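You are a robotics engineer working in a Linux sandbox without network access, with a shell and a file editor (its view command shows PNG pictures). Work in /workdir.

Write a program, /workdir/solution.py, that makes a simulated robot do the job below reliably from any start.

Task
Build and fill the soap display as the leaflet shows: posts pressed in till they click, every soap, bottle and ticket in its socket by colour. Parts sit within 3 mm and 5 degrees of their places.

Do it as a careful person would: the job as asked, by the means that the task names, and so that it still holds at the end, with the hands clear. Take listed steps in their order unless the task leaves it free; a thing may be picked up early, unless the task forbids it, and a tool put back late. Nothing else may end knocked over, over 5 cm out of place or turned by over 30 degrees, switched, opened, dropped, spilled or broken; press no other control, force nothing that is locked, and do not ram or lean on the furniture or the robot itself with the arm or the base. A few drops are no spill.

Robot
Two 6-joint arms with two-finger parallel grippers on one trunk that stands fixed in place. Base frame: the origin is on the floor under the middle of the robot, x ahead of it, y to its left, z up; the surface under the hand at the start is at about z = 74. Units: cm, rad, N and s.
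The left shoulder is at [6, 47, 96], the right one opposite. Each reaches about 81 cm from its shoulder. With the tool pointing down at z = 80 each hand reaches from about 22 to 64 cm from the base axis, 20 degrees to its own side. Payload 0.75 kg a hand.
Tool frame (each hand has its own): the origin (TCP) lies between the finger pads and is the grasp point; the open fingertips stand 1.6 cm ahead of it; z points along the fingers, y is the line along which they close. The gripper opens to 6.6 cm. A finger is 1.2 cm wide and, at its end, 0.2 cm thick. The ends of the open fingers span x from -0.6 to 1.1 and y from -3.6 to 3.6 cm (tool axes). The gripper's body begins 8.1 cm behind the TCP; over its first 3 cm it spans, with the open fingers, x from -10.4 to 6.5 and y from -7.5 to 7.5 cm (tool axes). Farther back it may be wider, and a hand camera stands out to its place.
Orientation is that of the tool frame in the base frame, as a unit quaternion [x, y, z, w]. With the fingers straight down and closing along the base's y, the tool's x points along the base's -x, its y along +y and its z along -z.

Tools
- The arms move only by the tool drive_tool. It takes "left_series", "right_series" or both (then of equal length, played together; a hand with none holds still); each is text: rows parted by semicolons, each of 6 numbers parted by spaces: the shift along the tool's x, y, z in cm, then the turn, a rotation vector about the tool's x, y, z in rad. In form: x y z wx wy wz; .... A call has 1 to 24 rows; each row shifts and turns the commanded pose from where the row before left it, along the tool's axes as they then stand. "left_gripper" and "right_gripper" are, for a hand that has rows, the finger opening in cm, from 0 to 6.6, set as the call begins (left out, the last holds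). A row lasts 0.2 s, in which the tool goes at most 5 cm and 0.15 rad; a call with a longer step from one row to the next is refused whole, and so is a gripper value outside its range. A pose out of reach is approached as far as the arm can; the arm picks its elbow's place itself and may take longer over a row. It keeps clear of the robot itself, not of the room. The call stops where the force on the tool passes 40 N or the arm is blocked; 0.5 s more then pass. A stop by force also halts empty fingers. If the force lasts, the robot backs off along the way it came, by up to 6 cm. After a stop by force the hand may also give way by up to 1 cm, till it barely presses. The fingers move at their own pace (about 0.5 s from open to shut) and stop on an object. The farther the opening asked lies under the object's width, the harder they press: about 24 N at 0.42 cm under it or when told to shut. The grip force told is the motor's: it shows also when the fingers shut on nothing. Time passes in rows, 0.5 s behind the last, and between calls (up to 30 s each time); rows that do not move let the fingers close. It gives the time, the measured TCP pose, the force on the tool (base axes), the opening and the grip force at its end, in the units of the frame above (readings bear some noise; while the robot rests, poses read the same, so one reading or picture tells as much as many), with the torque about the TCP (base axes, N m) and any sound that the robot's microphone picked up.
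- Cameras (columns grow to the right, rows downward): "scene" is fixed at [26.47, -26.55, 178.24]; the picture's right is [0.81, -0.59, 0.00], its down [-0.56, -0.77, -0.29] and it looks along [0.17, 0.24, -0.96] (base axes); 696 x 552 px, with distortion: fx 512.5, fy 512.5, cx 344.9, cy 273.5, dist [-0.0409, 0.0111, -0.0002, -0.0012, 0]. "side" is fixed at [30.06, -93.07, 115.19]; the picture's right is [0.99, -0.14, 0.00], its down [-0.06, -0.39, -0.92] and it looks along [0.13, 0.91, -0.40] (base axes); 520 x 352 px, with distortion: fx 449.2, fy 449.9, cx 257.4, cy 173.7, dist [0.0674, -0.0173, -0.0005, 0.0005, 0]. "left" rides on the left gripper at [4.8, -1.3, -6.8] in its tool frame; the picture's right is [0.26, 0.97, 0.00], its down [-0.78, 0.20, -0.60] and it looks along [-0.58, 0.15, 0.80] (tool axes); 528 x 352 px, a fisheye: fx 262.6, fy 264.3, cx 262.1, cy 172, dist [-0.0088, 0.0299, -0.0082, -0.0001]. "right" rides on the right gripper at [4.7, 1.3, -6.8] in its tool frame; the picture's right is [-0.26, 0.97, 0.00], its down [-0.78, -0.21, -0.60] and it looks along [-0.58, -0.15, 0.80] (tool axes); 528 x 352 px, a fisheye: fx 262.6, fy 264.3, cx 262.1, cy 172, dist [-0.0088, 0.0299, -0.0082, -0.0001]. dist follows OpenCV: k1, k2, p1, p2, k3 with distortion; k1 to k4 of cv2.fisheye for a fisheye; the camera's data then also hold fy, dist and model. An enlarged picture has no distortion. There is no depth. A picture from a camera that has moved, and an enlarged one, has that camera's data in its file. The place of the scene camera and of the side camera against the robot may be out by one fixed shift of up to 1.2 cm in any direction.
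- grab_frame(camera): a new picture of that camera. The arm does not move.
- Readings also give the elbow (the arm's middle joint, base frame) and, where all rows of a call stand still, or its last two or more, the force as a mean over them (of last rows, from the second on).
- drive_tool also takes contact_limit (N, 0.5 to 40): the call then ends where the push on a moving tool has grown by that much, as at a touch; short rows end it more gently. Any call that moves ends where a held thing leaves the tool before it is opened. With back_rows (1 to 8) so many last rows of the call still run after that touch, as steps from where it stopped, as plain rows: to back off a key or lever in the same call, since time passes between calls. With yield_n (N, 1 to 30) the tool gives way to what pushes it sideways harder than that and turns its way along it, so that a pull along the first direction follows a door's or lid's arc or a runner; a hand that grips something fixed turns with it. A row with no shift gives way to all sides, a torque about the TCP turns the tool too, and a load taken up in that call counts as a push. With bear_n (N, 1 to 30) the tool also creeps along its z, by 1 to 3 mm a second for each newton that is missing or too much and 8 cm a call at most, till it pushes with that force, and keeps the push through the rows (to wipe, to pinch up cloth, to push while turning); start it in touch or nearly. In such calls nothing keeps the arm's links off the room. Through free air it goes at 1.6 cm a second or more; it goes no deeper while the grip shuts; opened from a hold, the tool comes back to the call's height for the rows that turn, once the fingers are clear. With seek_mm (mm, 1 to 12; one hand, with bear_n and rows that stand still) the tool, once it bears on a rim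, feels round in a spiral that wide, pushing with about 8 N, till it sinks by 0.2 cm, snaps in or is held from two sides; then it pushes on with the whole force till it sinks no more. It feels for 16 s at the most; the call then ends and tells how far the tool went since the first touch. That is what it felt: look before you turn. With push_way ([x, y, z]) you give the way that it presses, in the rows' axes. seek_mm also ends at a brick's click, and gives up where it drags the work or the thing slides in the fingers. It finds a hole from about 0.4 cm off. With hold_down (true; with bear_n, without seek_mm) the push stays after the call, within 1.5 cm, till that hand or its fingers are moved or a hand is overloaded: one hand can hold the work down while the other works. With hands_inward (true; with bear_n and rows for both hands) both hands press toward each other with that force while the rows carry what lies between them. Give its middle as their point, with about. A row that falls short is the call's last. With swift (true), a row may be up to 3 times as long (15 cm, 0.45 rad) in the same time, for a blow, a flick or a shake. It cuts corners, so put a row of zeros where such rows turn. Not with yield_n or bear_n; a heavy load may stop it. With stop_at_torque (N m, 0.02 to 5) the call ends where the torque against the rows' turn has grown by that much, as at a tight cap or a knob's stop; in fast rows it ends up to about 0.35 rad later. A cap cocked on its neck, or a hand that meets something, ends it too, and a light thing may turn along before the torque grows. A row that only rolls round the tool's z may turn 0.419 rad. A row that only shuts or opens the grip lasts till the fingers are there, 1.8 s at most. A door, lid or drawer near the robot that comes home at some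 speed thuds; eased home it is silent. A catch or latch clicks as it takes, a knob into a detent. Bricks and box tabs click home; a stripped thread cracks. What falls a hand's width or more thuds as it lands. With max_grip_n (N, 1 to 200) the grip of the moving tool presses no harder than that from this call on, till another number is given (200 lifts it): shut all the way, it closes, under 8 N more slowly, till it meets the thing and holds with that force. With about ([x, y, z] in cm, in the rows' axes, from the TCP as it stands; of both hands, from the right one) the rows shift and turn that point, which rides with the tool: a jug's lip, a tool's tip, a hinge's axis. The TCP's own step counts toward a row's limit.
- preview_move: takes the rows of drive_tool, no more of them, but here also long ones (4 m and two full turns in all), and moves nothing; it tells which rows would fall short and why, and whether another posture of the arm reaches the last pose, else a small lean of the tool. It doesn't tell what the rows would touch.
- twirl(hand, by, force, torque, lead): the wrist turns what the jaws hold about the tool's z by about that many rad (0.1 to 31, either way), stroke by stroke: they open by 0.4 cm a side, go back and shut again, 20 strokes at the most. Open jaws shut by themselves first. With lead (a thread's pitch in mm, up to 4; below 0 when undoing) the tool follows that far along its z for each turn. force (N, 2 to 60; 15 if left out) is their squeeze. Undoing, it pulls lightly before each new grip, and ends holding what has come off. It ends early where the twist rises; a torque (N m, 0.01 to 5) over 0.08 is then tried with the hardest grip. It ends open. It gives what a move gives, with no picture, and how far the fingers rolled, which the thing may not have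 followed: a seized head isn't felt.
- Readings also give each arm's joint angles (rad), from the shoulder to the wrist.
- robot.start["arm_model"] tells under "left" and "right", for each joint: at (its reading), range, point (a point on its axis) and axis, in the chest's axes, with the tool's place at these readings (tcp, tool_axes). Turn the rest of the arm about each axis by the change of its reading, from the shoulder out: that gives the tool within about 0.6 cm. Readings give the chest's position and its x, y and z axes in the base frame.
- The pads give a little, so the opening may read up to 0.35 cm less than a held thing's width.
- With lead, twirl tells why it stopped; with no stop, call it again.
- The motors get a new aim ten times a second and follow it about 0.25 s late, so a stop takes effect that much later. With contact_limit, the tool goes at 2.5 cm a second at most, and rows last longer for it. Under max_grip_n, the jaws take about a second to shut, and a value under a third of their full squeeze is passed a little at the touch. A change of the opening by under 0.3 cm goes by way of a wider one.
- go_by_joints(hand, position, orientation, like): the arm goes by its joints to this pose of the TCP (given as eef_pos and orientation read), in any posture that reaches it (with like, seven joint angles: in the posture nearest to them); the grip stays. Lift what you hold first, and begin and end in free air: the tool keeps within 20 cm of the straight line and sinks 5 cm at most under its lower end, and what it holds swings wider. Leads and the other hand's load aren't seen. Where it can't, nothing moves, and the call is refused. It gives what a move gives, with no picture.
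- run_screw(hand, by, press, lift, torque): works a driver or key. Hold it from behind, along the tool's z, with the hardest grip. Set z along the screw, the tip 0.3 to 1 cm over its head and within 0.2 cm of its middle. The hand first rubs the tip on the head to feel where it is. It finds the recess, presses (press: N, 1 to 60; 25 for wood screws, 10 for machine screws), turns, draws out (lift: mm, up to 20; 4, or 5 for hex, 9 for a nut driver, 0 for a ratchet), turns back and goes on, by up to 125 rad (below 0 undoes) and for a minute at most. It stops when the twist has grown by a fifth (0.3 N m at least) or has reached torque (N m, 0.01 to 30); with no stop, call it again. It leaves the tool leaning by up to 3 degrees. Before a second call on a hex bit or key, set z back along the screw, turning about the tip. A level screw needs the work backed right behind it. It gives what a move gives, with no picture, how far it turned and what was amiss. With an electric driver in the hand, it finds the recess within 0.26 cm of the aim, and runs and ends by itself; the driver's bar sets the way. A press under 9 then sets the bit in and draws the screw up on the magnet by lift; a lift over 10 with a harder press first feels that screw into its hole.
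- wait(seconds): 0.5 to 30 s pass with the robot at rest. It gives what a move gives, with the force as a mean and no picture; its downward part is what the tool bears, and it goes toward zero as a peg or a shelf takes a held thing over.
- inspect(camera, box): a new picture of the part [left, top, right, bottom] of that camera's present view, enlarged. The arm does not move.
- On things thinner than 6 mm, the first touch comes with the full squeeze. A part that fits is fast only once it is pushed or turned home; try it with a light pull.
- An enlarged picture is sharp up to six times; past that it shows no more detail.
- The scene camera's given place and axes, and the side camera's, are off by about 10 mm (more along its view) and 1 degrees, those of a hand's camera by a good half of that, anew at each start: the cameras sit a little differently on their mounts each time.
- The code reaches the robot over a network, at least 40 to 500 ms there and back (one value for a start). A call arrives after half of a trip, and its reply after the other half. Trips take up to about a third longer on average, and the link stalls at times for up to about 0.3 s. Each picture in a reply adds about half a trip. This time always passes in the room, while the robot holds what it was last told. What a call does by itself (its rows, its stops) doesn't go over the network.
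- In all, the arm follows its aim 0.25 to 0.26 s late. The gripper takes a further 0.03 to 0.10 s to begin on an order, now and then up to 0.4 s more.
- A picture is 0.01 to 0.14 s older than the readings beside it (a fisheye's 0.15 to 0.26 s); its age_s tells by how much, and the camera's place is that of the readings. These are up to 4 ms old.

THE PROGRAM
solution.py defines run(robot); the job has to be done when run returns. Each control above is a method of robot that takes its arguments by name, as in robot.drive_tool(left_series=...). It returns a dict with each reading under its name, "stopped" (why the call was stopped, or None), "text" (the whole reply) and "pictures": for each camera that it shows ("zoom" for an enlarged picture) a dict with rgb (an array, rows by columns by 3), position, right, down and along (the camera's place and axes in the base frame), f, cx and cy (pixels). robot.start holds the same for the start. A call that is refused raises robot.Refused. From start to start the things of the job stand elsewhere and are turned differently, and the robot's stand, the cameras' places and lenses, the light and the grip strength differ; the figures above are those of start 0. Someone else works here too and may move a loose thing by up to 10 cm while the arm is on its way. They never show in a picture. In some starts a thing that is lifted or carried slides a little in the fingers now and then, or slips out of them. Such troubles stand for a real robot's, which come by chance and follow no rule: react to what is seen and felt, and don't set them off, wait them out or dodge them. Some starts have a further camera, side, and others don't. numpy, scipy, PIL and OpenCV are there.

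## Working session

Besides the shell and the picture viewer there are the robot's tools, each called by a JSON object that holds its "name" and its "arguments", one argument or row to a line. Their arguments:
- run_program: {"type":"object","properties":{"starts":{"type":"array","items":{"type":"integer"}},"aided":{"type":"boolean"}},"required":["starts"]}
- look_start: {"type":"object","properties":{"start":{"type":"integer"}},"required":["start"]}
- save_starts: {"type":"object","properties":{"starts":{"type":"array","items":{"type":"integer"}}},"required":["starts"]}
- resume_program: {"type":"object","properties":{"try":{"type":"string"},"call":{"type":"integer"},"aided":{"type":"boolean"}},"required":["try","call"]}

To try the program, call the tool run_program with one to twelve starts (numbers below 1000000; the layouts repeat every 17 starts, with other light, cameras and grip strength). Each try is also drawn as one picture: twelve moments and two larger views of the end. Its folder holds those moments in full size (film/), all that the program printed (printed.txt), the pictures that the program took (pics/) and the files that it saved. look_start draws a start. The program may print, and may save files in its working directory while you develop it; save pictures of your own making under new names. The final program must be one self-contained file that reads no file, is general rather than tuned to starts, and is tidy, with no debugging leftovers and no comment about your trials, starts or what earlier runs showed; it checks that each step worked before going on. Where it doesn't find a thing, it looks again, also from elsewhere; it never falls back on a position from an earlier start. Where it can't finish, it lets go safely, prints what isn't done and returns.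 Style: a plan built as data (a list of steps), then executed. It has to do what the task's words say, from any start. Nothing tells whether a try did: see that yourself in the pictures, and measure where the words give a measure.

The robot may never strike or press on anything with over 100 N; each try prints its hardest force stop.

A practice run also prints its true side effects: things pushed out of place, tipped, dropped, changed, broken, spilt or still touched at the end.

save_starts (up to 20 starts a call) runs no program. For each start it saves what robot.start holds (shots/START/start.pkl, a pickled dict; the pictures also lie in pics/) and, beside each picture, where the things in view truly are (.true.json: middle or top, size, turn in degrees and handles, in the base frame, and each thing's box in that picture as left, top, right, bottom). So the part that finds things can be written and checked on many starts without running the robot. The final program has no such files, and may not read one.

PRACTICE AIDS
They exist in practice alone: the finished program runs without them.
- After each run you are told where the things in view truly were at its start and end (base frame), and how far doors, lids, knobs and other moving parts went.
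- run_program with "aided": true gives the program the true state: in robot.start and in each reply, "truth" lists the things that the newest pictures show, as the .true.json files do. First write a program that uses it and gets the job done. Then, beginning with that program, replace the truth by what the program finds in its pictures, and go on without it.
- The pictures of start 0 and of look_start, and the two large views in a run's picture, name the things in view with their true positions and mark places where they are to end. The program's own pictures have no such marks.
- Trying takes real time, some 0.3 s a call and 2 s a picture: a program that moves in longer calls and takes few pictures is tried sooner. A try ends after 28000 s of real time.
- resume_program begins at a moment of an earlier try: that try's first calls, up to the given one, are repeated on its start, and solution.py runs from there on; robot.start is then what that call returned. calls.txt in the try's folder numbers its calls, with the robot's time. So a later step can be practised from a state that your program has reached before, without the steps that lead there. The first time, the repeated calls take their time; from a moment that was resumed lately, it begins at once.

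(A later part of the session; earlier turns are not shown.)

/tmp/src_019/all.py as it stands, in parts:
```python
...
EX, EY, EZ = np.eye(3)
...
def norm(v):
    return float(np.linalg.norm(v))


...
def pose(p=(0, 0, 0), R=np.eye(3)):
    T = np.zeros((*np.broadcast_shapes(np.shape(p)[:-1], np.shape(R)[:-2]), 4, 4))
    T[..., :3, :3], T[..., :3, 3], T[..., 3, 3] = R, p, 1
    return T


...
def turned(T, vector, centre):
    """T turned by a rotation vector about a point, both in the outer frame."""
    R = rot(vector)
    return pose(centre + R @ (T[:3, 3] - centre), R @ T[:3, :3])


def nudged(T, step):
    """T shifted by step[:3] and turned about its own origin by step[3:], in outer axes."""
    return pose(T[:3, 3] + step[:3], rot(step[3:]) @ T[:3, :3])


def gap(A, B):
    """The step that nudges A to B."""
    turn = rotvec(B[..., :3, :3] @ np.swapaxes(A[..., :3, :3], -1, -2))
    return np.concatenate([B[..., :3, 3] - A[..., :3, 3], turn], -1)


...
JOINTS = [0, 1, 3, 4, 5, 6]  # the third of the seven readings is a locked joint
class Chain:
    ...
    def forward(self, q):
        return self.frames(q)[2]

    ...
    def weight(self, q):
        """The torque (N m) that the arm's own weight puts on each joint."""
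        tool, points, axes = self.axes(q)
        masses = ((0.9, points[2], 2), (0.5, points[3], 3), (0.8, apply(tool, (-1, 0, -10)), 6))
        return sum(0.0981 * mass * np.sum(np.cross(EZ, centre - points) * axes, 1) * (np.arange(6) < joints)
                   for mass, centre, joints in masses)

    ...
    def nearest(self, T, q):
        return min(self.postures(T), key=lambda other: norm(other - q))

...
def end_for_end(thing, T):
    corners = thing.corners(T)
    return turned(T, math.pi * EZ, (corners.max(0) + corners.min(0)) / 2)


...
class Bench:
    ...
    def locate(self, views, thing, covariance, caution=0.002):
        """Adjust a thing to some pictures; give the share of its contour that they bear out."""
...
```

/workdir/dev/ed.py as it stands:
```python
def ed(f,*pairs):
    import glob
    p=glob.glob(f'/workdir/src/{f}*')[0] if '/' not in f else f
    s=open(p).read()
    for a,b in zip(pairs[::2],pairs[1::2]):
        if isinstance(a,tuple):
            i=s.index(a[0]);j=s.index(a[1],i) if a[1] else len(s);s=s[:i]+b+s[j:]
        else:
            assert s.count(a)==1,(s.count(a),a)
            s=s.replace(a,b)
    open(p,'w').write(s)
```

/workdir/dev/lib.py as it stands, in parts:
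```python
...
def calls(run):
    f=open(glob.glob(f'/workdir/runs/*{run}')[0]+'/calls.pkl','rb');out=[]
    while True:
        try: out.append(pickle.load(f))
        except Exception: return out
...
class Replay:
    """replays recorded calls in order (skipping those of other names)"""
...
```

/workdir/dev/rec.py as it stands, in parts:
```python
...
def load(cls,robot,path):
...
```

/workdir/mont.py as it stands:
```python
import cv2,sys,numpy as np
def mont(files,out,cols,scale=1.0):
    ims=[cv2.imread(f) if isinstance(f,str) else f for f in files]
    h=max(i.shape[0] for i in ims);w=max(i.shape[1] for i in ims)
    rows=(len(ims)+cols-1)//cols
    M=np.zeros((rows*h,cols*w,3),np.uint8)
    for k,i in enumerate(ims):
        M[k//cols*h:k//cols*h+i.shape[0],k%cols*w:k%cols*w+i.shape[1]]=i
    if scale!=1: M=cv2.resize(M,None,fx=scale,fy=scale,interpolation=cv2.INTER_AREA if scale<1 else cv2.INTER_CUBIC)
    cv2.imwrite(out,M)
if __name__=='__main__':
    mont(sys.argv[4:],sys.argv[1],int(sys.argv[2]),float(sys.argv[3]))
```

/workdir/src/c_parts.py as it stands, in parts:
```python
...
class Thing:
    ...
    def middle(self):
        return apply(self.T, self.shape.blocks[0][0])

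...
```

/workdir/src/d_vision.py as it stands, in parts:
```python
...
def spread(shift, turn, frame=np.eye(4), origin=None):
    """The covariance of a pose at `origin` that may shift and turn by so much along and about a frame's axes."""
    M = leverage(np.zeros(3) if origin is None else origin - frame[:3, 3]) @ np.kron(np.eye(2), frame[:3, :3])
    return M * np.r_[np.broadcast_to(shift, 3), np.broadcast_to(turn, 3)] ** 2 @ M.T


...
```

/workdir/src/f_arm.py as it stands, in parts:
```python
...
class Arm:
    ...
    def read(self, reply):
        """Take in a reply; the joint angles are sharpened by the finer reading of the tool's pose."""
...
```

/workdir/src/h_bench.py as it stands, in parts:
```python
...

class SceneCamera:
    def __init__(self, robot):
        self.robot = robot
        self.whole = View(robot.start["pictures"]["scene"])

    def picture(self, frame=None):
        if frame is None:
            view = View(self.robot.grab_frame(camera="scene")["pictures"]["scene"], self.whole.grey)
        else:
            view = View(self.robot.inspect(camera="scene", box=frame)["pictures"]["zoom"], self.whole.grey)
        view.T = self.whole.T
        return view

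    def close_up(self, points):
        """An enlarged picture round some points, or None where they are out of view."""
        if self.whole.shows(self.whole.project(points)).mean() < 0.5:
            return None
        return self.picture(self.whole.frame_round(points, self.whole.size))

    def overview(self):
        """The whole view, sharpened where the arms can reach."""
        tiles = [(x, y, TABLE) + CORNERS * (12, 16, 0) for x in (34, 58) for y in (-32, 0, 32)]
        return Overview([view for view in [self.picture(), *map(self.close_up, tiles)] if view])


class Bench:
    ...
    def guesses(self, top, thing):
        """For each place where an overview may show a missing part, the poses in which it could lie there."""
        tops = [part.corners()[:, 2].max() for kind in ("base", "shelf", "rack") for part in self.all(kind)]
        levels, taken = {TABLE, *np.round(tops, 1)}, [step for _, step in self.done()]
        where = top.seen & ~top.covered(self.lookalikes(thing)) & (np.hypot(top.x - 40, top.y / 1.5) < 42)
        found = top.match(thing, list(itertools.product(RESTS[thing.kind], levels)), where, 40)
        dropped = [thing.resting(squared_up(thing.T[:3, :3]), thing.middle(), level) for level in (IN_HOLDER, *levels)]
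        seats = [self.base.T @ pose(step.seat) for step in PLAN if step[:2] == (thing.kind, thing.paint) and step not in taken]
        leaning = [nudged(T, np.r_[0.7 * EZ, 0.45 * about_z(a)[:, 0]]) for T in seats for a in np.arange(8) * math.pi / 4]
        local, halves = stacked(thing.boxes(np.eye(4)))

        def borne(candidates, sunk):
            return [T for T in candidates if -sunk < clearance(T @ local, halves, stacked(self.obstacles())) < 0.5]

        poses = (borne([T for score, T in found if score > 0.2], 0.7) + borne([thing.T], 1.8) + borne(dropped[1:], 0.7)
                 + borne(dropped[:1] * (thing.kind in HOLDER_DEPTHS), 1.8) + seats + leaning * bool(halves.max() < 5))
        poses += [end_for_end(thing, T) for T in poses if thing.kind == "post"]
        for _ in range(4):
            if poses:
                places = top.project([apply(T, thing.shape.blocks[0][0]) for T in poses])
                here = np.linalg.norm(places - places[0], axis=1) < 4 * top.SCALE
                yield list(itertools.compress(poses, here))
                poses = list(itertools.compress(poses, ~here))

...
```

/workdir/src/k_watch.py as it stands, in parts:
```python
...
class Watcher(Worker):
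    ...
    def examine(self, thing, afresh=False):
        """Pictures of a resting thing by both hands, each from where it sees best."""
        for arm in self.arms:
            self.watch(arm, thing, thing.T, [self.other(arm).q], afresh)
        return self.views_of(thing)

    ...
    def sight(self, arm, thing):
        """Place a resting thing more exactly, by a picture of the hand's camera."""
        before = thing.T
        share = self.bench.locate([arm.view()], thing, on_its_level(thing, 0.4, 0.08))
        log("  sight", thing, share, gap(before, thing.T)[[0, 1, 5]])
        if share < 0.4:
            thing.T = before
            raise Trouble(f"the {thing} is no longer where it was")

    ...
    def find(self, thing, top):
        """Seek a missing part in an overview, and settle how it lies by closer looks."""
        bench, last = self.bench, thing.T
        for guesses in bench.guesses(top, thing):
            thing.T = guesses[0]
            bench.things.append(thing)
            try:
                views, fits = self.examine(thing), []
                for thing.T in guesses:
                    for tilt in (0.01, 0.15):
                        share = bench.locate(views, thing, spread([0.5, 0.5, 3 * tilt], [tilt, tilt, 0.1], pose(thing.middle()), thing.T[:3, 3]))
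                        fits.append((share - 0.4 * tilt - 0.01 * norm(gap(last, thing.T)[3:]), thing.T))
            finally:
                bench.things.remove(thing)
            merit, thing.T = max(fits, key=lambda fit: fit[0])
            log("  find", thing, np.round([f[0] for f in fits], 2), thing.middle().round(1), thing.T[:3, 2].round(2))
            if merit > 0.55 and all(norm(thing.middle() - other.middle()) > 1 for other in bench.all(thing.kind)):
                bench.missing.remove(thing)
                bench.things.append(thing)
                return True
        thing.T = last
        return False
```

```bash
cd /workdir && cat src/d_vision.py src/e_survey.py
```

```text
# ---------------------------------------------------------------- pictures

# hue and its tolerance (degrees), least and most saturation, all measured against the grey table
PAINTS = {"wood": (33, 16, 0.22, 0.92), "orange": (36, 8, 0.76, 3.0), "yellow": (53, 9, 0.62, 3.0),
          "green": (115, 28, 0.2, 1.0), "teal": (182, 14, 0.3, 3.0), "blue": (210, 14, 0.33, 3.0),
          "purple": (274, 25, 0.22, 1.2), "pink": (-12, 22, 0.2, 0.9)}
OPPONENT = np.array([[2, -1, -1] / np.sqrt(6), [0, 1, -1] / np.sqrt(2), [1 / 3] * 3], np.float32)


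def ramp(x, middle, width):
    return np.clip((x - middle) / width + 0.5, 0, 1)


def likeness(colours, paint, slack=1.0):
    """How much colours (relative to the table's) look like a paint, from 0 to 1; more slack allows for shade."""
    a, b, light = np.moveaxis(np.log(colours) @ OPPONENT.T, -1, 0)
    saturation = np.hypot(a, b)
    if paint == "white":
        return ramp(saturation, 0.24, -0.1) * ramp(light, -0.75 * slack, 0.3)
    if paint == "dark":
        return ramp(saturation, 0.26, -0.1) * ramp(light, -0.45, -0.2)
    if paint == "black":
        return ramp(saturation, 0.26, -0.1) * ramp(light, -1.15, -0.3)
    hue, tolerance, least, most = PAINTS[paint]
    off = np.abs(wrap(np.degrees(np.arctan2(b, a)) - hue, 360))
    return ramp(off, tolerance * slack, -7) * ramp(saturation, least / slack ** 0.6, 0.12) * ramp(saturation, most, -0.15)


def commonest_grey(pixels):
    pixels = pixels.reshape(-1, 3) + 4.0
    saturation = np.linalg.norm(np.log(pixels) @ OPPONENT[:2].T, axis=1)
    pixels = pixels[saturation <= max(0.3, np.percentile(saturation, 10))]
    return np.median(pixels[pixels.sum(1) >= np.median(pixels.sum(1))], axis=0)


class View:
    """A picture with its camera, whose pose T is refined as things are recognised in it."""

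    def __init__(self, picture, grey=None):
        self.rgb = np.asarray(picture["rgb"])
        axes = np.c_[picture["right"], picture["down"], picture["along"]]
        self.T = pose(picture["position"], Rotation.from_matrix(axes).as_matrix())
        self.f = np.array([picture["f"], picture.get("fy", picture["f"])], float)
        self.centre = np.array([picture["cx"], picture["cy"]], float)
        self.k = np.array(picture.get("dist", np.zeros(5)), float)
        self.fisheye = picture.get("model") == "fisheye"
        self.size = np.array(self.rgb.shape[1::-1])
        self.grey = commonest_grey(cv2.blur(self.rgb, (5, 5))[::4, ::4]) if grey is None else grey
        self.colours = (cv2.GaussianBlur(self.rgb.astype(np.float32), (0, 0), 0.7) + 4) / np.float32(self.grey)
        self.hidden_by = []

    def distort(self, xy):
        k, r2 = self.k, np.sum(xy * xy, -1, keepdims=True)
        if self.fisheye:
            r = np.sqrt(r2) + 1e-9
            t = np.arctan(r)
            return xy / r * t * np.polyval([*k[3::-1], 1], t * t)
        r2 = np.minimum(r2, 2.0)
        return xy * np.polyval([k[4], k[1], k[0], 1], r2) + 2 * xy * (xy @ k[[3, 2]])[..., None] + r2 * k[[3, 2]]

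    def project(self, points):
        local = (np.asarray(points, float) - self.T[:3, 3]) @ self.T[:3, :3]
        return self.distort(local[..., :2] / np.maximum(local[..., 2:], 1e-3)) * self.f + self.centre

    def rays(self, pixels):
        wanted = (np.asarray(pixels, float) - self.centre) / self.f
        xy = wanted.copy()
        for _ in range(20):
            xy += wanted - self.distort(xy)
        return unit(np.concatenate([xy, np.ones_like(xy[..., :1])], -1)) @ self.T[:3, :3].T

    def on_level(self, pixels, z):
        rays = self.rays(pixels)
        return self.T[:3, 3] + rays * (z - self.T[2, 3]) / rays[..., 2:]

    def shows(self, pixels, margin=3):
        return np.all((pixels > margin) & (pixels < self.size - 1 - margin), axis=-1)

    def frame_round(self, points, shape):
        """The box, a sixth of `shape` at least, to enlarge for a closer look at some points."""
        pixels = self.project(points)
        half = np.ones(2) * shape / 2 * np.clip(((np.ptp(pixels, axis=0) + 16) / shape).max(), 1 / 6, 1)
        middle = np.clip((pixels.max(0) + pixels.min(0)) / 2, half, self.size - half)
        return [int(v) for v in np.r_[middle - half, middle + half]]

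    def sample(self, pixels, image=None):
        image = self.colours if image is None else image
        return cv2.remap(image, pixels.astype(np.float32), None, cv2.INTER_LINEAR, borderMode=cv2.BORDER_REPLICATE)


def blocked(eye, points, boxes):
    """Which points are hidden from the eye by any of the boxes."""
    hit = np.zeros(len(points), bool)
    for T, half in boxes:
        start = (eye - T[:3, 3]) @ T[:3, :3]
        way = (points - eye) @ T[:3, :3] + 1e-9
        a, b = (-half - start) / way, (half - start) / way
        enter, leave = np.minimum(a, b).max(1), np.maximum(a, b).min(1)
        hit |= (enter < leave) & (enter < 1) & (enter > 0)
    return hit


class Contour:
    """The points of a thing's edges that a view should show, and the picture's evidence across them."""

    def __init__(self, view, thing, boxes):
        self.view, self.thing = view, thing
        eye = apply(inv(thing.T), view.T[:3, 3])
        E = thing.shape.edges
        points, one, two = E[:, :3], E[:, 3:6], E[:, 6:9]
        sight = unit(eye - points)
        first, second = np.sum(sight * one, 1), np.sum(sight * two, 1)
        flat = E[:, 9] != OUTLINE
        keep = np.where(flat, first > 0.15, np.maximum(first, second) > 0.08)
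        inward = np.where((flat | (first > second))[:, None], -two, -one)
        sort = np.where(flat, E[:, 9], np.where(np.minimum(first, second) > 0.02, CREASE, OUTLINE))
        facing = np.where(sort == CREASE, np.minimum(first, second), np.maximum(first, second))
        rows = [np.c_[points, np.cross(one, two), inward, sort, facing][keep]]
        for (low, high, radius, _), side in itertools.product(thing.shape.drums, (-1, 1)):
            out = about_z(heading(eye) + side * math.acos(min(1, radius / norm(eye[:2]))))[:, 0]
            for z in np.arange(low + 0.3, high - 0.2, thing.shape.spacing):
                rows.append([[*(radius * out + z * EZ), *EZ, *-out, OUTLINE, 1]])
        rows = np.vstack(rows)
        world = apply(thing.T, rows[:, :3])
        pixels = view.project(world)
        along = view.project(apply(thing.T, rows[:, :3] + 0.01 * rows[:, 3:6])) - pixels
        inside = view.project(apply(thing.T, rows[:, :3] + 0.01 * rows[:, 6:9])) - pixels
        normals = unit(along[:, ::-1] * [1, -1])
        normals *= -np.sign(np.sum(normals * inside, 1, keepdims=True) + 1e-12)
        shortened = np.linalg.norm(np.cross(rows[:, 3:6], unit(eye - rows[:, :3])), axis=1)
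        keep = np.diff(np.rint(np.cumsum(shortened)), prepend=0) > 0
        keep &= view.shows(pixels) & ((world - view.T[:3, 3]) @ view.T[:3, 2] > 1)
        keep &= (rows[:, 9] != PRINT) | (np.abs(np.sum(normals * inside, 1)) > 0.13)  # print needs a close look
        keep[keep] = ~blocked(view.T[:3, 3], world[keep], boxes)
        self.points, self.pixels, self.normals = rows[keep, :3], pixels[keep], normals[keep]
        self.sort, self.paints = rows[keep, 9], np.full(len(self.points), thing.paint, object)
        self.sheen = 0.6 * ramp(rows[keep, 10:], 0.45, -0.3)  # a face seen aslant mirrors other colours
        for low, _, _, paint in thing.shape.drums[1:]:
            self.paints[self.points[:, 2] >= low] = paint

    def scan(self, reach):
        """Score each offset along each normal as the place of the edge."""
        self.reach = reach = int(reach)
        offsets = np.arange(-reach - 3, reach + 4)
        line = self.pixels[:, None] + offsets[:, None] * self.normals[:, None]
        side = 1.5 * (self.normals[:, ::-1] * [1, -1])[:, None]
        colours = sum(self.view.sample(line + k * side) for k in (-1, 0, 1)) / 3
        step = colours[:, 4:-2] - colours[:, 2:-4]
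        self.slope = np.linalg.norm(step, axis=2)
        contrast = self.slope / (np.linalg.norm(colours[:, 3:-3], axis=2) + 0.25)
        own, shaded = np.zeros((2, *colours.shape[:2]), np.float32)
        for paint in set(self.paints):
            rows = self.paints == paint
            own[rows], shaded[rows] = likeness(colours[rows], paint), likeness(colours[rows], paint, 1.7)
        either = np.maximum(np.maximum(own, 0.7 * shaded), self.sheen)
        inner, outer = np.maximum(either[:, :-6], either[:, 1:-5]), np.minimum(own[:, 6:], own[:, 5:-1])
        sort = self.sort[:, None]
        distinct = np.where(np.isin(self.paints, ("white", "wood")), 0.4, 0.9)[:, None]
        weight = np.select([sort == OUTLINE, sort == CREASE, sort == RIM, sort == PRINT],
                           [1 - distinct * outer, 0.6 * np.minimum(either[:, 6:], either[:, 5:-1]),
                            step.sum(2) < 0, (1 - outer) * (step.sum(2) > 0)])
        finger = np.where(sort >= RIM, 0, 0.7 * likeness(colours[:, 6:], "black"))
        strength = np.clip(contrast - 0.012, 0, None)
        self.score = strength / (strength + 0.06) * inner * weight * (1 - finger)
        return self

    def pick(self, count=3):
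        """Keep the best few edge candidates of each point, to a fraction of a pixel."""
        before, at, after = self.slope[:, :-2], self.slope[:, 1:-1], self.slope[:, 2:]
        score = np.where((at > before) & (at >= after), self.score[:, 1:-1], 0)
        place = np.arange(1 - self.reach, self.reach) + np.clip(
            0.5 * (after - before) / np.maximum(2 * at - before - after, 1e-6), -0.5, 0.5)
        best = np.argsort(-score, axis=1)[:, :count]
        self.offsets, self.weights = np.take_along_axis(place, best, 1), np.take_along_axis(score, best, 1)
        return self

    def moved(self):
        """The points' present places, their offsets from where they were scanned, and its gradient."""
        world = apply(self.thing.T, self.points)
        nearby = world + np.vstack([np.zeros(3), 0.01 * np.eye(3)])[:, None]
        offsets = np.sum((self.view.project(nearby) - self.pixels) * self.normals, -1)
        return world, offsets[0], (offsets[1:] - offsets[0]).T / 0.01

    def match(self, offset, blur):
        """Each point's miss to its likeliest candidate, and the belief in that match."""
        miss = self.offsets - offset[:, None]
        belief = self.weights ** 2 * np.exp(-0.5 * (miss / blur) ** 2)
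        total = belief.sum(1)
        return (belief * miss).sum(1) / (total + 1e-9), total / (total + 0.04)


def contours(views, things, around):
    found = []
    for thing in things:
        boxes = [(T, half * (0.72, 0.72, 0.97) if other is thing and thing.shape.drums else half - 0.03)
                 for other in around for T, half in other.boxes()]
        found += [Contour(view, thing, boxes + view.hidden_by) for view in views]
    return [c for c in found if len(c.points) > 2]


def leverage(lever):
    """The matrix that turns a small step of a body into that of a point of it."""
    return np.block([[np.eye(3), np.cross(np.eye(3), lever).T], [np.zeros((3, 3)), np.eye(3)]])


def spread(shift, turn, frame=np.eye(4), origin=None):
    """The covariance of a pose at `origin` that may shift and turn by so much along and about a frame's axes."""
    M = leverage(np.zeros(3) if origin is None else origin - frame[:3, 3]) @ np.kron(np.eye(2), frame[:3, :3])
    return M * np.r_[np.broadcast_to(shift, 3), np.broadcast_to(turn, 3)] ** 2 @ M.T


def twist_rows(world, gradient, origin):
    return np.c_[gradient, np.cross(world - origin, gradient)]


def search(body, covariance, found, caution=0.002):
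    """Move a view or thing to the pose within its uncertainty that lays most contour on edges."""
    if not found:
        return
    sign = -1 if isinstance(body, View) else 1
    root = np.linalg.cholesky(covariance)
    J = np.vstack([sign * twist_rows(*c.moved()[::2], body.T[:3, 3]) for c in found]) @ root
    reach = int(np.clip(3 * np.percentile(np.linalg.norm(J, axis=1), 80), 6, 90))
    every = 1 + len(J) // 350
    score = np.vstack([c.scan(reach).score for c in found]).astype(np.float32)[::every]
    J = J[::every]
    random, rows = np.random.default_rng(0), np.arange(len(J))
    tries, width = np.zeros((1, 6)), 1.2
    for count in (2500, 1000, 800, 600):
        blur = max(1, int(reach * width / 14))
        soft = cv2.blur(cv2.dilate(score, np.ones((1, 2 * blur - 1))), (2 * blur + 1, 1))
        soft[:, [0, -1]] = 0
        tries = np.vstack([tries, tries[random.integers(len(tries), size=count)] + width * random.normal(size=(count, 6))])
        columns = np.clip(tries @ J.T + reach + 0.5, 0, 2 * reach).astype(int)
        merit = soft[rows, columns].mean(1) - caution * (1 + 40 / len(J)) * np.sum(tries ** 2, 1)
        tries, width = tries[np.argsort(-merit)[:12]], width * 0.4
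    body.T = nudged(body.T, root @ tries[0])


class Fit:
    """Adjusts views and things, each within its covariance, till the things' edges lie on the pictures'.

    A body with a carrier is held to its prior pose relative to that carrier.
    """

    def __init__(self, views, things, free, around, priors=None, carriers=None, reaches=(8, 4)):
        self.slots = {body: slice(6 * i, 6 * i + 6) for i, body in enumerate(free)}
        priors, carriers = {body: (priors or {}).get(body, body.T) for body in free}, carriers or {}
        stiffness = {body: np.linalg.inv(covariance) for body, covariance in free.items()}
        for reach in reaches:
            self.contours = [c.scan(reach).pick() for c in contours(views, things, around)]
            for blur in np.geomspace(reach / 2.5, max(0.7, reach / 7), 4):
                H, pull = np.zeros((6 * len(free),) * 2), np.zeros(6 * len(free))
                for body, slot in self.slots.items():
                    J, prior, carrier = np.eye(len(pull))[slot], priors[body], carriers.get(body)
                    if carrier:
                        prior = carrier.T @ inv(priors[carrier]) @ prior
                        J[:, self.slots[carrier]] = -leverage(body.T[:3, 3] - carrier.T[:3, 3])
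                    H += J.T @ stiffness[body] @ J
                    pull += J.T @ stiffness[body] @ gap(body.T, prior)
                for c in self.contours:
                    world, offset, gradient = c.moved()
                    c.miss, c.belief = c.match(offset, blur)
                    J = np.zeros((len(world), len(pull)))
                    for body, sign in ((c.view, -1), (c.thing, 1)):
                        if body in free:
                            J[:, self.slots[body]] = sign * twist_rows(world, gradient, body.T[:3, 3])
                    weighted = J.T * c.belief / (blur ** 2 + 0.02 ** 2 * np.sum(gradient ** 2, 1))
                    H += weighted @ J
                    pull += weighted @ c.miss
                self.covariance = np.linalg.inv(H)
                step = self.covariance @ pull
                for body, slot in self.slots.items():
                    body.T = nudged(body.T, step[slot])

    def support(self, *bodies):
        """The share and the number of the contour points of these things or views that found an edge."""
        beliefs = [c.belief for c in self.contours if all(b is c.thing or b is c.view for b in bodies)]
        found = np.concatenate(beliefs + [np.zeros(1)]) > 0.4
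        return found.mean(), int(found.sum())

    def doubt(self, body):
        return self.covariance[self.slots[body], self.slots[body]]


# ---------------------------------------------------------------- finding things from above

UPRIGHT, ON_FACE, ON_SIDE, UPTURNED = np.eye(3), rot(EX * math.pi / 2), rot(EY * math.pi / 2), rot(EX * math.pi)


def paint_on(image, view, thing, T, value=None, offset=0, shrink=1):
    """Draw a thing's silhouette; without a value, each of its hulls gets its own number."""
    hulls = [apply(T, points) for points, _ in thing.shape.hulls]
    for i in np.argsort([-norm(hull.mean(0) - view.T[:3, 3]) for hull in hulls]):
        pixels = (view.project(hulls[i]) + 0.5) / shrink - 0.5 - offset
        cv2.fillConvexPoly(image, cv2.convexHull(np.int32(8 * pixels)), int(i + 1) if value is None else value, shift=3)


def disc(radius):
    return cv2.getStructuringElement(cv2.MORPH_ELLIPSE, (2 * int(radius) + 1,) * 2)


class Overview(View):
    """The fixed camera's pictures joined into one that looks straight down from the same place."""

    SCALE = 9  # pixels to a cm of table
    FAR_LEFT, EXTENT = np.array([115.0, 80.0]), (150, 104)

    def __init__(self, views):
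        eye = views[0].T[:3, 3]
        f, centre = self.SCALE * (eye[2] - TABLE), self.SCALE * (self.FAR_LEFT - eye[:2])
        columns, rows = np.meshgrid(*(np.arange(self.SCALE * n) / self.SCALE for n in self.EXTENT))
        self.x, self.y = np.float32(self.FAR_LEFT[0] - rows), np.float32(self.FAR_LEFT[1] - columns)
        points = np.dstack([self.x, self.y, np.full(rows.shape, TABLE)])[1::3, 1::3]
        rgb = np.zeros((*rows.shape, 3), np.uint8)
        for view in views:
            pixels = cv2.resize(view.project(points), None, fx=3, fy=3)
            seen = view.shows(pixels, 1)
            rgb[seen] = view.sample(pixels, view.rgb)[seen]
        self.seen = rgb.any(2)
        middle = (np.abs(self.x - 50) < 20) & (np.abs(self.y) < 35) & self.seen
        super().__init__({"rgb": rgb, "position": eye, "right": -EY, "down": -EX, "along": -EZ,
                          "f": f, "cx": centre[1], "cy": centre[0]}, commonest_grey(rgb[middle][::7]))
        self.maps = {}

    def evidence(self, paint):
        if paint not in self.maps:
            self.maps[paint] = np.float32(likeness(self.colours, paint))
            if paint == "white":
                self.maps[paint] *= ramp(np.log(self.colours[..., 0]), 0.17, 0.3)
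        return self.maps[paint]

    def covered(self, things, by=0.2):
        mask = np.zeros(self.seen.shape, np.uint8)
        for thing in things:
            paint_on(mask, self, thing, thing.T, 1)
        return cv2.dilate(mask, disc(by * self.SCALE)) > 0

    def clutter(self, where):
        """Boxes round whatever else stands in a part of the picture."""
        a, b, light = np.moveaxis(np.log(self.colours) @ OPPONENT.T, -1, 0)
        odd = np.uint8(where & ((np.hypot(a, b) > 0.25) | (light < -0.55) | (light > 0.25)))
        odd = cv2.morphologyEx(cv2.morphologyEx(odd, cv2.MORPH_CLOSE, disc(4)), cv2.MORPH_OPEN, disc(9))
        boxes = []
        for outline in cv2.findContours(odd, cv2.RETR_EXTERNAL, cv2.CHAIN_APPROX_SIMPLE)[0]:
            middle, size, turn = cv2.minAreaRect(np.float32(self.on_level(outline[:, 0], TABLE + 1)[:, :2]))
            boxes.append((pose([*middle, TABLE + 2.5], about_z(math.radians(turn))), np.array([*size, 5]) / 2))
        return boxes

    def match(self, thing, rests, where, count=3):
        """The best poses (score, T) of a thing's silhouette on its paint, given its ways (R, level) to rest."""
        paints = thing.paints
        size = np.sort(2 * thing.shape.blocks[0][1])
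        shrink = 6 if size[1] > 20 else 3 if size[2] > 10 and size[1] > 3 else 2 if size[2] > 4 else 1
        maps = {paint: cv2.resize(self.evidence(paint) * where, None, fx=1 / shrink, fy=1 / shrink,
                                  interpolation=cv2.INTER_AREA) for paint in set(paints)}
        blobs = cv2.morphologyEx(np.uint8(self.evidence(paints[-1]) * where > 0.5), cv2.MORPH_CLOSE, disc(3))
        stats = cv2.connectedComponentsWithStats(blobs)[2][1:]
        area = stats[:, 4] / self.SCALE ** 2
        stats = stats[(area > min(0.3 * size[0], 0.06 * size[1]) * size[2]) & (area < 7 * size[1] * size[2])]
        found = []
        for left, top, width, height, _ in stats[np.argsort(-stats[:, 4])[:10]]:
            centre = np.array([left + width / 2, top + height / 2])
            for R, level in rests:
                xy = self.on_level(centre, level + np.abs(R[2]) @ thing.shape.blocks[0][1])
                round_one = thing.shape.drums and R[2, 2] > 0.9
                poses = [thing.resting(about_z(yaw) @ R, xy, level)
                         for yaw in np.arange(0, 0.01 if round_one else 2 * math.pi, 1.1 / min(size[2], 25))]
                found.append(max((self.slide(thing, T, paints, maps, shrink, np.array([width, height]) / 2 + 40)
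                                  for T in poses), key=lambda f: f[0]))
        return sorted(found, key=lambda f: -f[0])[:count]

    def slide(self, thing, T, paints, maps, shrink, reach):
        pixels = self.project(apply(T, np.vstack([points for points, _ in thing.shape.hulls]))) / shrink
        corner = np.floor(pixels.min(0)) - 5
        labels = np.zeros(np.int32(pixels.max(0) + 7 - corner)[::-1], np.uint8)
        paint_on(labels, self, thing, T, None, corner, shrink)
        reach = np.int32(reach / shrink)
        score, body = 0, 1 if len(maps) == 1 else 0.3 if thing.paint == "white" else 0.65  # white shows poorly
        for paint, image in maps.items():
            inside = np.float32(np.isin(labels, [i + 1 for i, p in enumerate(paints) if p == paint]))
            around = cv2.dilate(inside, disc(4)) - inside
            window = cv2.warpAffine(image, np.c_[np.eye(2), reach - corner], tuple(labels.shape[::-1] + 2 * reach),
                                    flags=cv2.INTER_NEAREST)
            share = body if paint == thing.paint else 1 - body
            score += share * cv2.matchTemplate(window, inside / (inside.sum() + 1) - around / (around.sum() + 1), cv2.TM_CCORR)
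        _, best, _, place = cv2.minMaxLoc(score)
        middle = apply(T, thing.shape.blocks[0][0])
        return best, shifted(T, self.on_level(self.project(middle) + shrink * (place - reach), middle[2]) - middle)
```

```bash
cd /workdir && ls dev && cat dev/lib.py && cat src/a_geom.py | sed -n 1,144p
```

```text
cal0.pkl
cal16.pkl
cal7.pkl
calib1.py
calib2.py
crop
ed.py
exp1.py
exp_head.py
fric.py
full.py
jq
lg
lib.py
lr
lying.py
meas.py
pl.py
plan_test.py
pt
rec.py
replay017.py
replay019.py
sinks.py
sm
st
tr
vb.py
vrun.py
vshow.py
import glob,pickle,sys,os,json
for _f in sorted(glob.glob('/workdir/src/*.py')): exec(compile(open(_f).read(),_f,'exec'))
exec(compile(open('/workdir/dev/rec.py').read(),'rec','exec'))
print=builtins.print
def log(*a): print(*a)
def snap(*a): pass
sys.path.insert(0,'/workdir')
from mont import mont
np.set_printoptions(precision=3,suppress=True,linewidth=200)
def calls(run):
    f=open(glob.glob(f'/workdir/runs/*{run}')[0]+'/calls.pkl','rb');out=[]
    while True:
        try: out.append(pickle.load(f))
        except Exception: return out
def pic(c,cam=None):
    p=c[2]['pictures'];p=dict(p[cam] if cam else list(p.values())[0])
    p['rgb']=cv2.imdecode(p['rgb'],1);return p
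def show(p,level=150):
    i=(p['rgb'] if isinstance(p,dict) else p)[:,:,::-1].astype(float); return np.ascontiguousarray(np.clip(i*level/np.percentile(i,80),0,255).astype(np.uint8))
def chains(st):
    ch=pose(st['chest position'],np.array(st['chest axes']).T)
    return {s:Chain(st['arm_model'][s],ch) for s in('left','right')}
def readT(r,s): return pose(r[s+'_eef_pos'],Rotation.from_quat(r[s+'_orientation']).as_matrix())
def draw(fit,view,scale=1):
    im=cv2.resize(show(view.rgb),None,fx=scale,fy=scale,interpolation=cv2.INTER_CUBIC)
    for c in fit.contours:
        if c.view is view:
            for p,b in zip(view.project(apply(c.thing.T,c.points)),c.belief):
                cv2.circle(im,tuple((((p+.5)*scale-.5)*8).astype(int)),8,(0,255,0) if b>.4 else (0,0,255),-1,cv2.LINE_AA,3)
    return im
def truth_things(tr):
    out=[]
    for t in tr:
        n=t['name'].split();R=about_z(np.radians(t['yaw']));c=np.array(t['centre'])
        foot=c-[0,0,t['size'][2]/2]
        if n[-1]=='base': out.append(Thing('base','wood',pose(c+[0,0,1.1],R)))
        elif n[-1]=='shelf': out.append(Thing('shelf','wood',pose(foot,R)))
        elif n[-1]=='board': out.append(Thing('header','teal',pose(foot,R)))
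        elif n[-1]=='box': out.append(Thing('soap',n[0],pose(foot,R)))
        elif n[-1]=='ticket': out.append(Thing('ticket',n[0],pose(foot,R)))
    return out
def readq(ch,r,h):
    T=readT(r,h);q=np.array(r[h+'_joint angles'])[JOINTS]
    W=np.r_[[1/.006]*3,[1/.0006]*3];J=ch.jacobian(q)*W[:,None]
    return q+np.linalg.solve(J.T@J+np.eye(6)/.0004**2,J.T@(W*gap(ch.forward(q),T)))
def rect(v,O,a,b,ra,rb,s,gam=1):
    A,B=np.meshgrid(np.arange(*ra,1/s),np.arange(*rb,1/s));im=v.sample(v.project(np.array(O,float)+A[...,None]*a+B[...,None]*b),v.rgb)
    im=np.clip((im[...,::-1]/150.)**gam*255,0,255).astype(np.uint8).copy()
    for i in range(int(np.ceil(ra[0])),int(ra[1])+1):
        for j in range(int(np.ceil(rb[0])),int(rb[1])+1):
            if s>8 or i%10==j%10==0: cv2.circle(im,(int((i-ra[0])*s),int((j-rb[0])*s)),2 if i%5==0 and j%5==0 else int(s>15),(0,0,255) if i==0 or j==0 else (0,255,255),-1)
    return im
class Replay:
    """replays recorded calls in order (skipping those of other names)"""
    class Refused(Exception): pass
    def __init__(s,run):
        s.C=calls(run);s.i=0;s.start=s.dec(s.C[0][2])
    def dec(s,r):
        r=dict(r)
        if r.get('pictures'): r['pictures']={c:dict(p,rgb=cv2.imdecode(p['rgb'],1)) for c,p in r['pictures'].items()}
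        return r
    def __getattr__(s,name):
        def call(**k):
            s.i+=1
            while s.C[s.i][0]!=name: s.i+=1
            return s.dec(s.C[s.i][2])
        return call
def state(s,name='cal',cls=None): return load(cls or Handler,None,sorted(glob.glob(f'/workdir/runs/*{s}/state_{name}.pkl'))[-1])
def plan_pic(b,extra=(),bg=True,sc=.45):
    top=b.top;im=show(top.rgb) if bg else np.full(top.rgb.shape,200,np.uint8)
    for boxes,col in [(b.clutter,(0,0,255)),([x for t in b.things for x in t.boxes()],(0,120,0))]+list(extra):
        for T,h in boxes:
            P=apply(T,CORNERS*h);P[:,2]=TABLE
            cv2.polylines(im,[cv2.convexHull(np.int32(top.project(P)))],True,col,2)
    return cv2.resize(im[250:,250:],None,fx=sc,fy=sc,interpolation=cv2.INTER_AREA)
class Pics:
    """a robot that hands out the pictures taken just before call n"""
    def __init__(s,C,n):
        s.P={};i=n
        while C[i][0] in('grab_frame','inspect'): s.P[C[i][1]['camera']]=C[i];i-=1
    def grab_frame(s,camera,box=None): return {'pictures':{camera:pic(s.P[camera]),'zoom':pic(s.P[camera])}}
    inspect=grab_frame
def at_state(run,n,C=None):
    w=load(Job,None,glob.glob(f'/workdir/runs/*{run}')[0]+f'/state_{n}.pkl');r=Pics(C or calls(run),n)
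    for o in (*w.arms,w.bench.scene): o.robot=r
    V={}
    for a in w.arms:
        if a.side in r.P: V[a.side]=a.view();V[a.side].hidden_by+=w.other(a).boxes()
    if 'scene' in r.P: V['scene']=w.bench.scene.picture();V['scene'].hidden_by=w.arms[0].boxes()+w.arms[1].boxes()
    return w,V
def states(run): return sorted(int(f.split('_')[-1][:-4]) for f in glob.glob(f'/workdir/runs/*{run}/state_[0-9]*.pkl'))
class Seq:
    """hands out the recorded replies after call n, in order"""
    class Refused(Exception): pass
    def __init__(s,run,n):
        s.f=open(glob.glob(f'/workdir/runs/*{run}')[-1]+'/calls.pkl','rb');s.n=n
        for _ in range(n+1): pickle.load(s.f)
    def __getattr__(s,name):
        def call(**k):
            while True:
                c=pickle.load(s.f);s.n+=1
                if c[0]==name and c[1].get('camera')==k.get('camera'): return Replay.dec(None,c[2])
        return call
def top_at(run,st,n):
    w=state(run,st,Job);w.bench.scene.robot=Seq(run,n);return w,w.bench.scene.overview()
import contextlib
import copy
import itertools
import math
from collections import Counter, namedtuple

import cv2
import numpy as np
from scipy.optimize import least_squares
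from scipy.sparse.csgraph import dijkstra
from scipy.spatial.transform import Rotation

cv2.setNumThreads(1)

# ---------------------------------------------------------------- geometry (cm, rad)

EX, EY, EZ = np.eye(3)
CORNERS = np.array(list(itertools.product((-1, 1), repeat=3)), float)


def unit(v):
    v = np.asarray(v, float)
    return v / np.maximum(np.linalg.norm(v, axis=-1, keepdims=True), 1e-12)


def norm(v):
    return float(np.linalg.norm(v))


def rot(vector):
    return cv2.Rodrigues(np.asarray(vector, float))[0]


def rotvec(R):
    return Rotation.from_matrix(R).as_rotvec()


def about(axis, angles):
    """Rotations about the axis number 0, 1 or 2."""
    i, j = (axis + 1) % 3, (axis + 2) % 3
    R = np.zeros((*np.shape(angles), 3, 3))
    R[..., axis, axis] = 1
    R[..., i, i] = R[..., j, j] = np.cos(angles)
    R[..., j, i] = np.sin(angles)
    R[..., i, j] = -R[..., j, i]
    return R


def about_y(angles):
    return about(1, angles)


def about_z(angles):
    return about(2, angles)


def pose(p=(0, 0, 0), R=np.eye(3)):
    T = np.zeros((*np.broadcast_shapes(np.shape(p)[:-1], np.shape(R)[:-2]), 4, 4))
    T[..., :3, :3], T[..., :3, 3], T[..., 3, 3] = R, p, 1
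    return T


def inv(T):
    return np.linalg.inv(T)


def apply(T, points):
    return np.asarray(points, float) @ T[:3, :3].T + T[:3, 3]


def shifted(T, by):
    return pose(T[..., :3, 3] + by, T[..., :3, :3])


def turned(T, vector, centre):
    """T turned by a rotation vector about a point, both in the outer frame."""
    R = rot(vector)
    return pose(centre + R @ (T[:3, 3] - centre), R @ T[:3, :3])


def nudged(T, step):
    """T shifted by step[:3] and turned about its own origin by step[3:], in outer axes."""
    return pose(T[:3, 3] + step[:3], rot(step[3:]) @ T[:3, :3])


def gap(A, B):
    """The step that nudges A to B."""
    turn = rotvec(B[..., :3, :3] @ np.swapaxes(A[..., :3, :3], -1, -2))
    return np.concatenate([B[..., :3, 3] - A[..., :3, 3], turn], -1)


def squared_up(R):
    """R tilted till the one of its axes that is nearest to the vertical is vertical."""
    up = R[:, np.abs(R[2]).argmax()]
    axis = np.cross(up * np.sign(up[2]), EZ)
    return rot(unit(axis) * math.asin(norm(axis))) @ R


def wrap(angle, period=2 * math.pi):
    return (angle + period / 2) % period - period / 2


def heading(v):
    return math.atan2(v[1], v[0])


def excess(value, free, unit_cost):
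    """A cost that is nothing up to `free` and grows squarely from there, through 1 at `unit_cost`."""
    return np.maximum((value - free) / (unit_cost - free), 0) ** 2


def box(x, y, z):
    """The pose and half sizes of the box that spans three ranges."""
    low, high = np.array([x, y, z], float).T
    return pose((low + high) / 2), np.abs(high - low) / 2


def stacked(boxes):
    return np.array([T for T, _ in boxes]), np.array([half for _, half in boxes])


def clearance(poses, halves, obstacles, cap=3.0):
    """For each row of box poses, a lower bound of the distance to the nearest of the stacked obstacles."""
    A, a = poses.reshape(-1, 4, 4), np.broadcast_to(halves, (*poses.shape[:-2], 3)).reshape(-1, 3)
    B, b = obstacles
    span_a, span_b = (np.einsum("nij,nj->ni", np.abs(T[:, :3, :3]), half) for T, half in ((A, a), (B, b)))
    near = np.ones((len(A), len(B)), bool)
    for k in range(3):
        near &= np.abs(A[:, k, 3, None] - B[:, k, 3]) < span_a[:, k, None] + span_b[:, k] + cap
    least = np.full(len(A), float(cap))
    pairs = np.argwhere(near)
    for start in range(0, len(pairs), 20000):
        i, j = pairs[start:start + 20000].T
        for crossed in (False, True):
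            P, Q = A[i, :3, :3], B[j, :3, :3]
            axes = np.concatenate([P, Q], 2).transpose(0, 2, 1)
            if crossed:
                across = np.cross(axes[:, :3, None], axes[:, None, 3:]).reshape(-1, 9, 3)
                axes = np.concatenate([axes, unit(across + 1e-7 * EZ)], 1)
            apart = (np.abs(axes @ (B[j, :3, 3:] - A[i, :3, 3:])) - np.abs(axes @ P) @ a[i, :, None]
                     - np.abs(axes @ Q) @ b[j, :, None]).max((1, 2))
            i, j, apart = i[apart < cap], j[apart < cap], apart[apart < cap]
        np.minimum.at(least, i, apart)
    return least.reshape(poses.shape[:-2]).min(-1)
```

```bash
cd /workdir && python3 - <<'E'
exec(open('dev/ed.py').read())
ed('k_','''        if share < 0.4:
            thing.T = before
''','''        if share < (0.3 if thing.paint == "white" else 0.55):  # white shows poorly before the leaflet
            thing.T = before
''',
('        bench, last = self.bench, thing.T\n        for guesses in bench.guesses','            merit, thing.T = max(fits'),
'''        bench, last = self.bench, thing.T

        def rated(poses):
            for thing.T in poses:
                for tilt in (0.01, 0.15):
                    freedom = spread([0.5, 0.5, 3 * tilt], [tilt, tilt, 0.1], pose(thing.middle()), thing.T[:3, 3])
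                    yield bench.locate(views, thing, freedom) - 0.4 * tilt - 0.01 * norm(gap(last, thing.T)[3:]), thing.T

        for guesses in bench.guesses(top, thing):
            thing.T = guesses[0]
            bench.things.append(thing)
            try:
                views = self.examine(thing)
                fits = list(rated(guesses))
                fits += rated(twins(thing, max(fits, key=lambda fit: fit[0])[1]))
            finally:
                bench.things.remove(thing)
''')
ed('h_','''class SceneCamera:''','''def twins(thing, T):
    """The other poses in which a part has about the outline that it has at T."""
    corners, quarters = thing.corners(np.eye(4)), (1, 2, 3) if thing.kind == "ticket" else (2,)
    return [T @ turned(np.eye(4), n * math.pi / 2 * EY, (corners.max(0) + corners.min(0)) / 2) for n in quarters]


class SceneCamera:''',
'''        poses += [end_for_end(thing, T) for T in poses if thing.kind == "post"]\n''','')
ed('/workdir/dev/rec.py',"    return w\ndef finish","    for a in w.arms: a.rested=False;a.__dict__.setdefault('as_taken',a.in_hand)\n    return w\ndef finish")
E
cat > dev/fake.py <<'E'
# a kinematic stand-in that hands out recorded pictures: only for running through code paths
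class Fake:
    class Refused(Exception): pass
    def __init__(s,w,run,n):
        s.w=w;s.q={a.side:a.q.copy() for a in w.arms};s.aim={a.side:a.aim.copy() for a in w.arms};s.op={a.side:a.opening for a in w.arms};s.P={};s.n=0
        f=open(glob.glob(f'/workdir/runs/*{run}')[-1]+'/calls.pkl','rb')
        for i in range(n+1):
            try: name,k,r=pickle.load(f)
            except Exception: break
            if name in('grab_frame','inspect'): s.P[name,k['camera']]=s.P[name,k['camera'],str(k.get('box'))]=r
        for o in (*w.arms,w.bench.scene): o.robot=s
    def reply(s):
        r={};s.n+=1
        for a in s.w.arms:
            T=a.nominal.forward(s.q[a.side]);h=a.side+'_'
            r.update({h+'eef_pos':T[:3,3],h+'orientation':Rotation.from_matrix(T[:3,:3]).as_quat(),h+'joint angles':np.insert(s.q[a.side],2,0),h+'gripper_width':s.op[a.side],h+'ft_force':[0,0,0]})
        return r
    def set(s,a,q): s.q[a.side]=q+a.SAG*a.nominal.weight(q)
    def go_by_joints(s,hand,position,orientation,like):
        a=s.w.arms[hand=='right'];q=np.array(like)[JOINTS];s.aim[hand]=a.nominal.forward(q);s.set(a,q);return s.reply()
    def drive_tool(s,**k):
        for a in s.w.arms:
            h=a.side
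            if h+'_series' not in k: continue
            q=s.q[h]
            for row in k[h+'_series'].split(';'):
                s.aim[h]=s.aim[h]@nudged(np.eye(4),np.array(row.split(),float));q=a.nominal.nearest(s.aim[h],q)
            s.set(a,q);s.op[h]=k.get(h+'_gripper',s.op[h])
        return s.reply()
    def wait(s,seconds): return s.reply()
    def grab_frame(s,camera): return Replay.dec(None,s.P['grab_frame',camera])
    def inspect(s,camera,box): return Replay.dec(None,s.P.get(('inspect',camera,str(box))) or s.P.get(('inspect',camera)) or s.P['inspect','scene'])
E
ls runs/019_start{188,190,192,194,198,200}/state_trouble*; for s in 190 194 200; do tail -22 runs/019_start$s/log.txt | cut -c1-170 | grep -v "File\|\^\^"| head -14; done
```

```text
runs/019_start188/state_trouble637.pkl
runs/019_start190/state_trouble1207.pkl
runs/019_start192/state_trouble431.pkl
runs/019_start194/state_trouble307.pkl
runs/019_start194/state_trouble85.pkl
runs/019_start198/state_trouble645.pkl
runs/019_start200/state_trouble440.pkl
    self.recover(suspects)
    return self.take_stock(suspects)
    if not any(self.find(thing, view) for view in itertools.chain([top], self.other_overviews(thing))):
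    if not any(self.find(thing, view) for view in itertools.chain([top], self.other_overviews(thing))):
    for guesses in bench.guesses(top, thing):
    + borne(dropped[:1] * (thing.kind in HOLDER_DEPTHS), 1.8) + seats + leaning * (halves.max() < 5))
                                                                        ~~~~~~~~^~~~~~~~~~~~~~~~~~~~
TypeError: can't multiply sequence by non-int of type 'numpy.bool'

[1241 1964] DONE; undone: [('purple', 'ticket')]
    self.recover(suspects)
    return self.take_stock(suspects)
    if not any(self.find(thing, view) for view in itertools.chain([top], self.other_overviews(thing))):
    if not any(self.find(thing, view) for view in itertools.chain([top], self.other_overviews(thing))):
    for guesses in bench.guesses(top, thing):
    + borne(dropped[:1] * (thing.kind in HOLDER_DEPTHS), 1.8) + seats + leaning * (halves.max() < 5))
                                                                        ~~~~~~~~^~~~~~~~~~~~~~~~~~~~
TypeError: can't multiply sequence by non-int of type 'numpy.bool'

[317 472] DONE; undone: [('white', 'post'), ('white', 'post'), ('teal', 'header'), ('orange', 'bottle'), ('white', 'bottle'), ('white', 'bottle'), ('orange', 'bottle'), (
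    self.recover(suspects)
    return self.take_stock(suspects)
    if not any(self.find(thing, view) for view in itertools.chain([top], self.other_overviews(thing))):
    if not any(self.find(thing, view) for view in itertools.chain([top], self.other_overviews(thing))):
    for guesses in bench.guesses(top, thing):
    + borne(dropped[:1] * (thing.kind in HOLDER_DEPTHS), 1.8) + seats + leaning * (halves.max() < 5))
                                                                        ~~~~~~~~^~~~~~~~~~~~~~~~~~~~
TypeError: can't multiply sequence by non-int of type 'numpy.bool'

[471 805] DONE; undone: [('wood', 'support'), ('wood', 'shelf'), ('white', 'post'), ('white', 'post'), ('teal', 'header'), ('orange', 'bottle'), ('white', 'bottle'), ('wh
```

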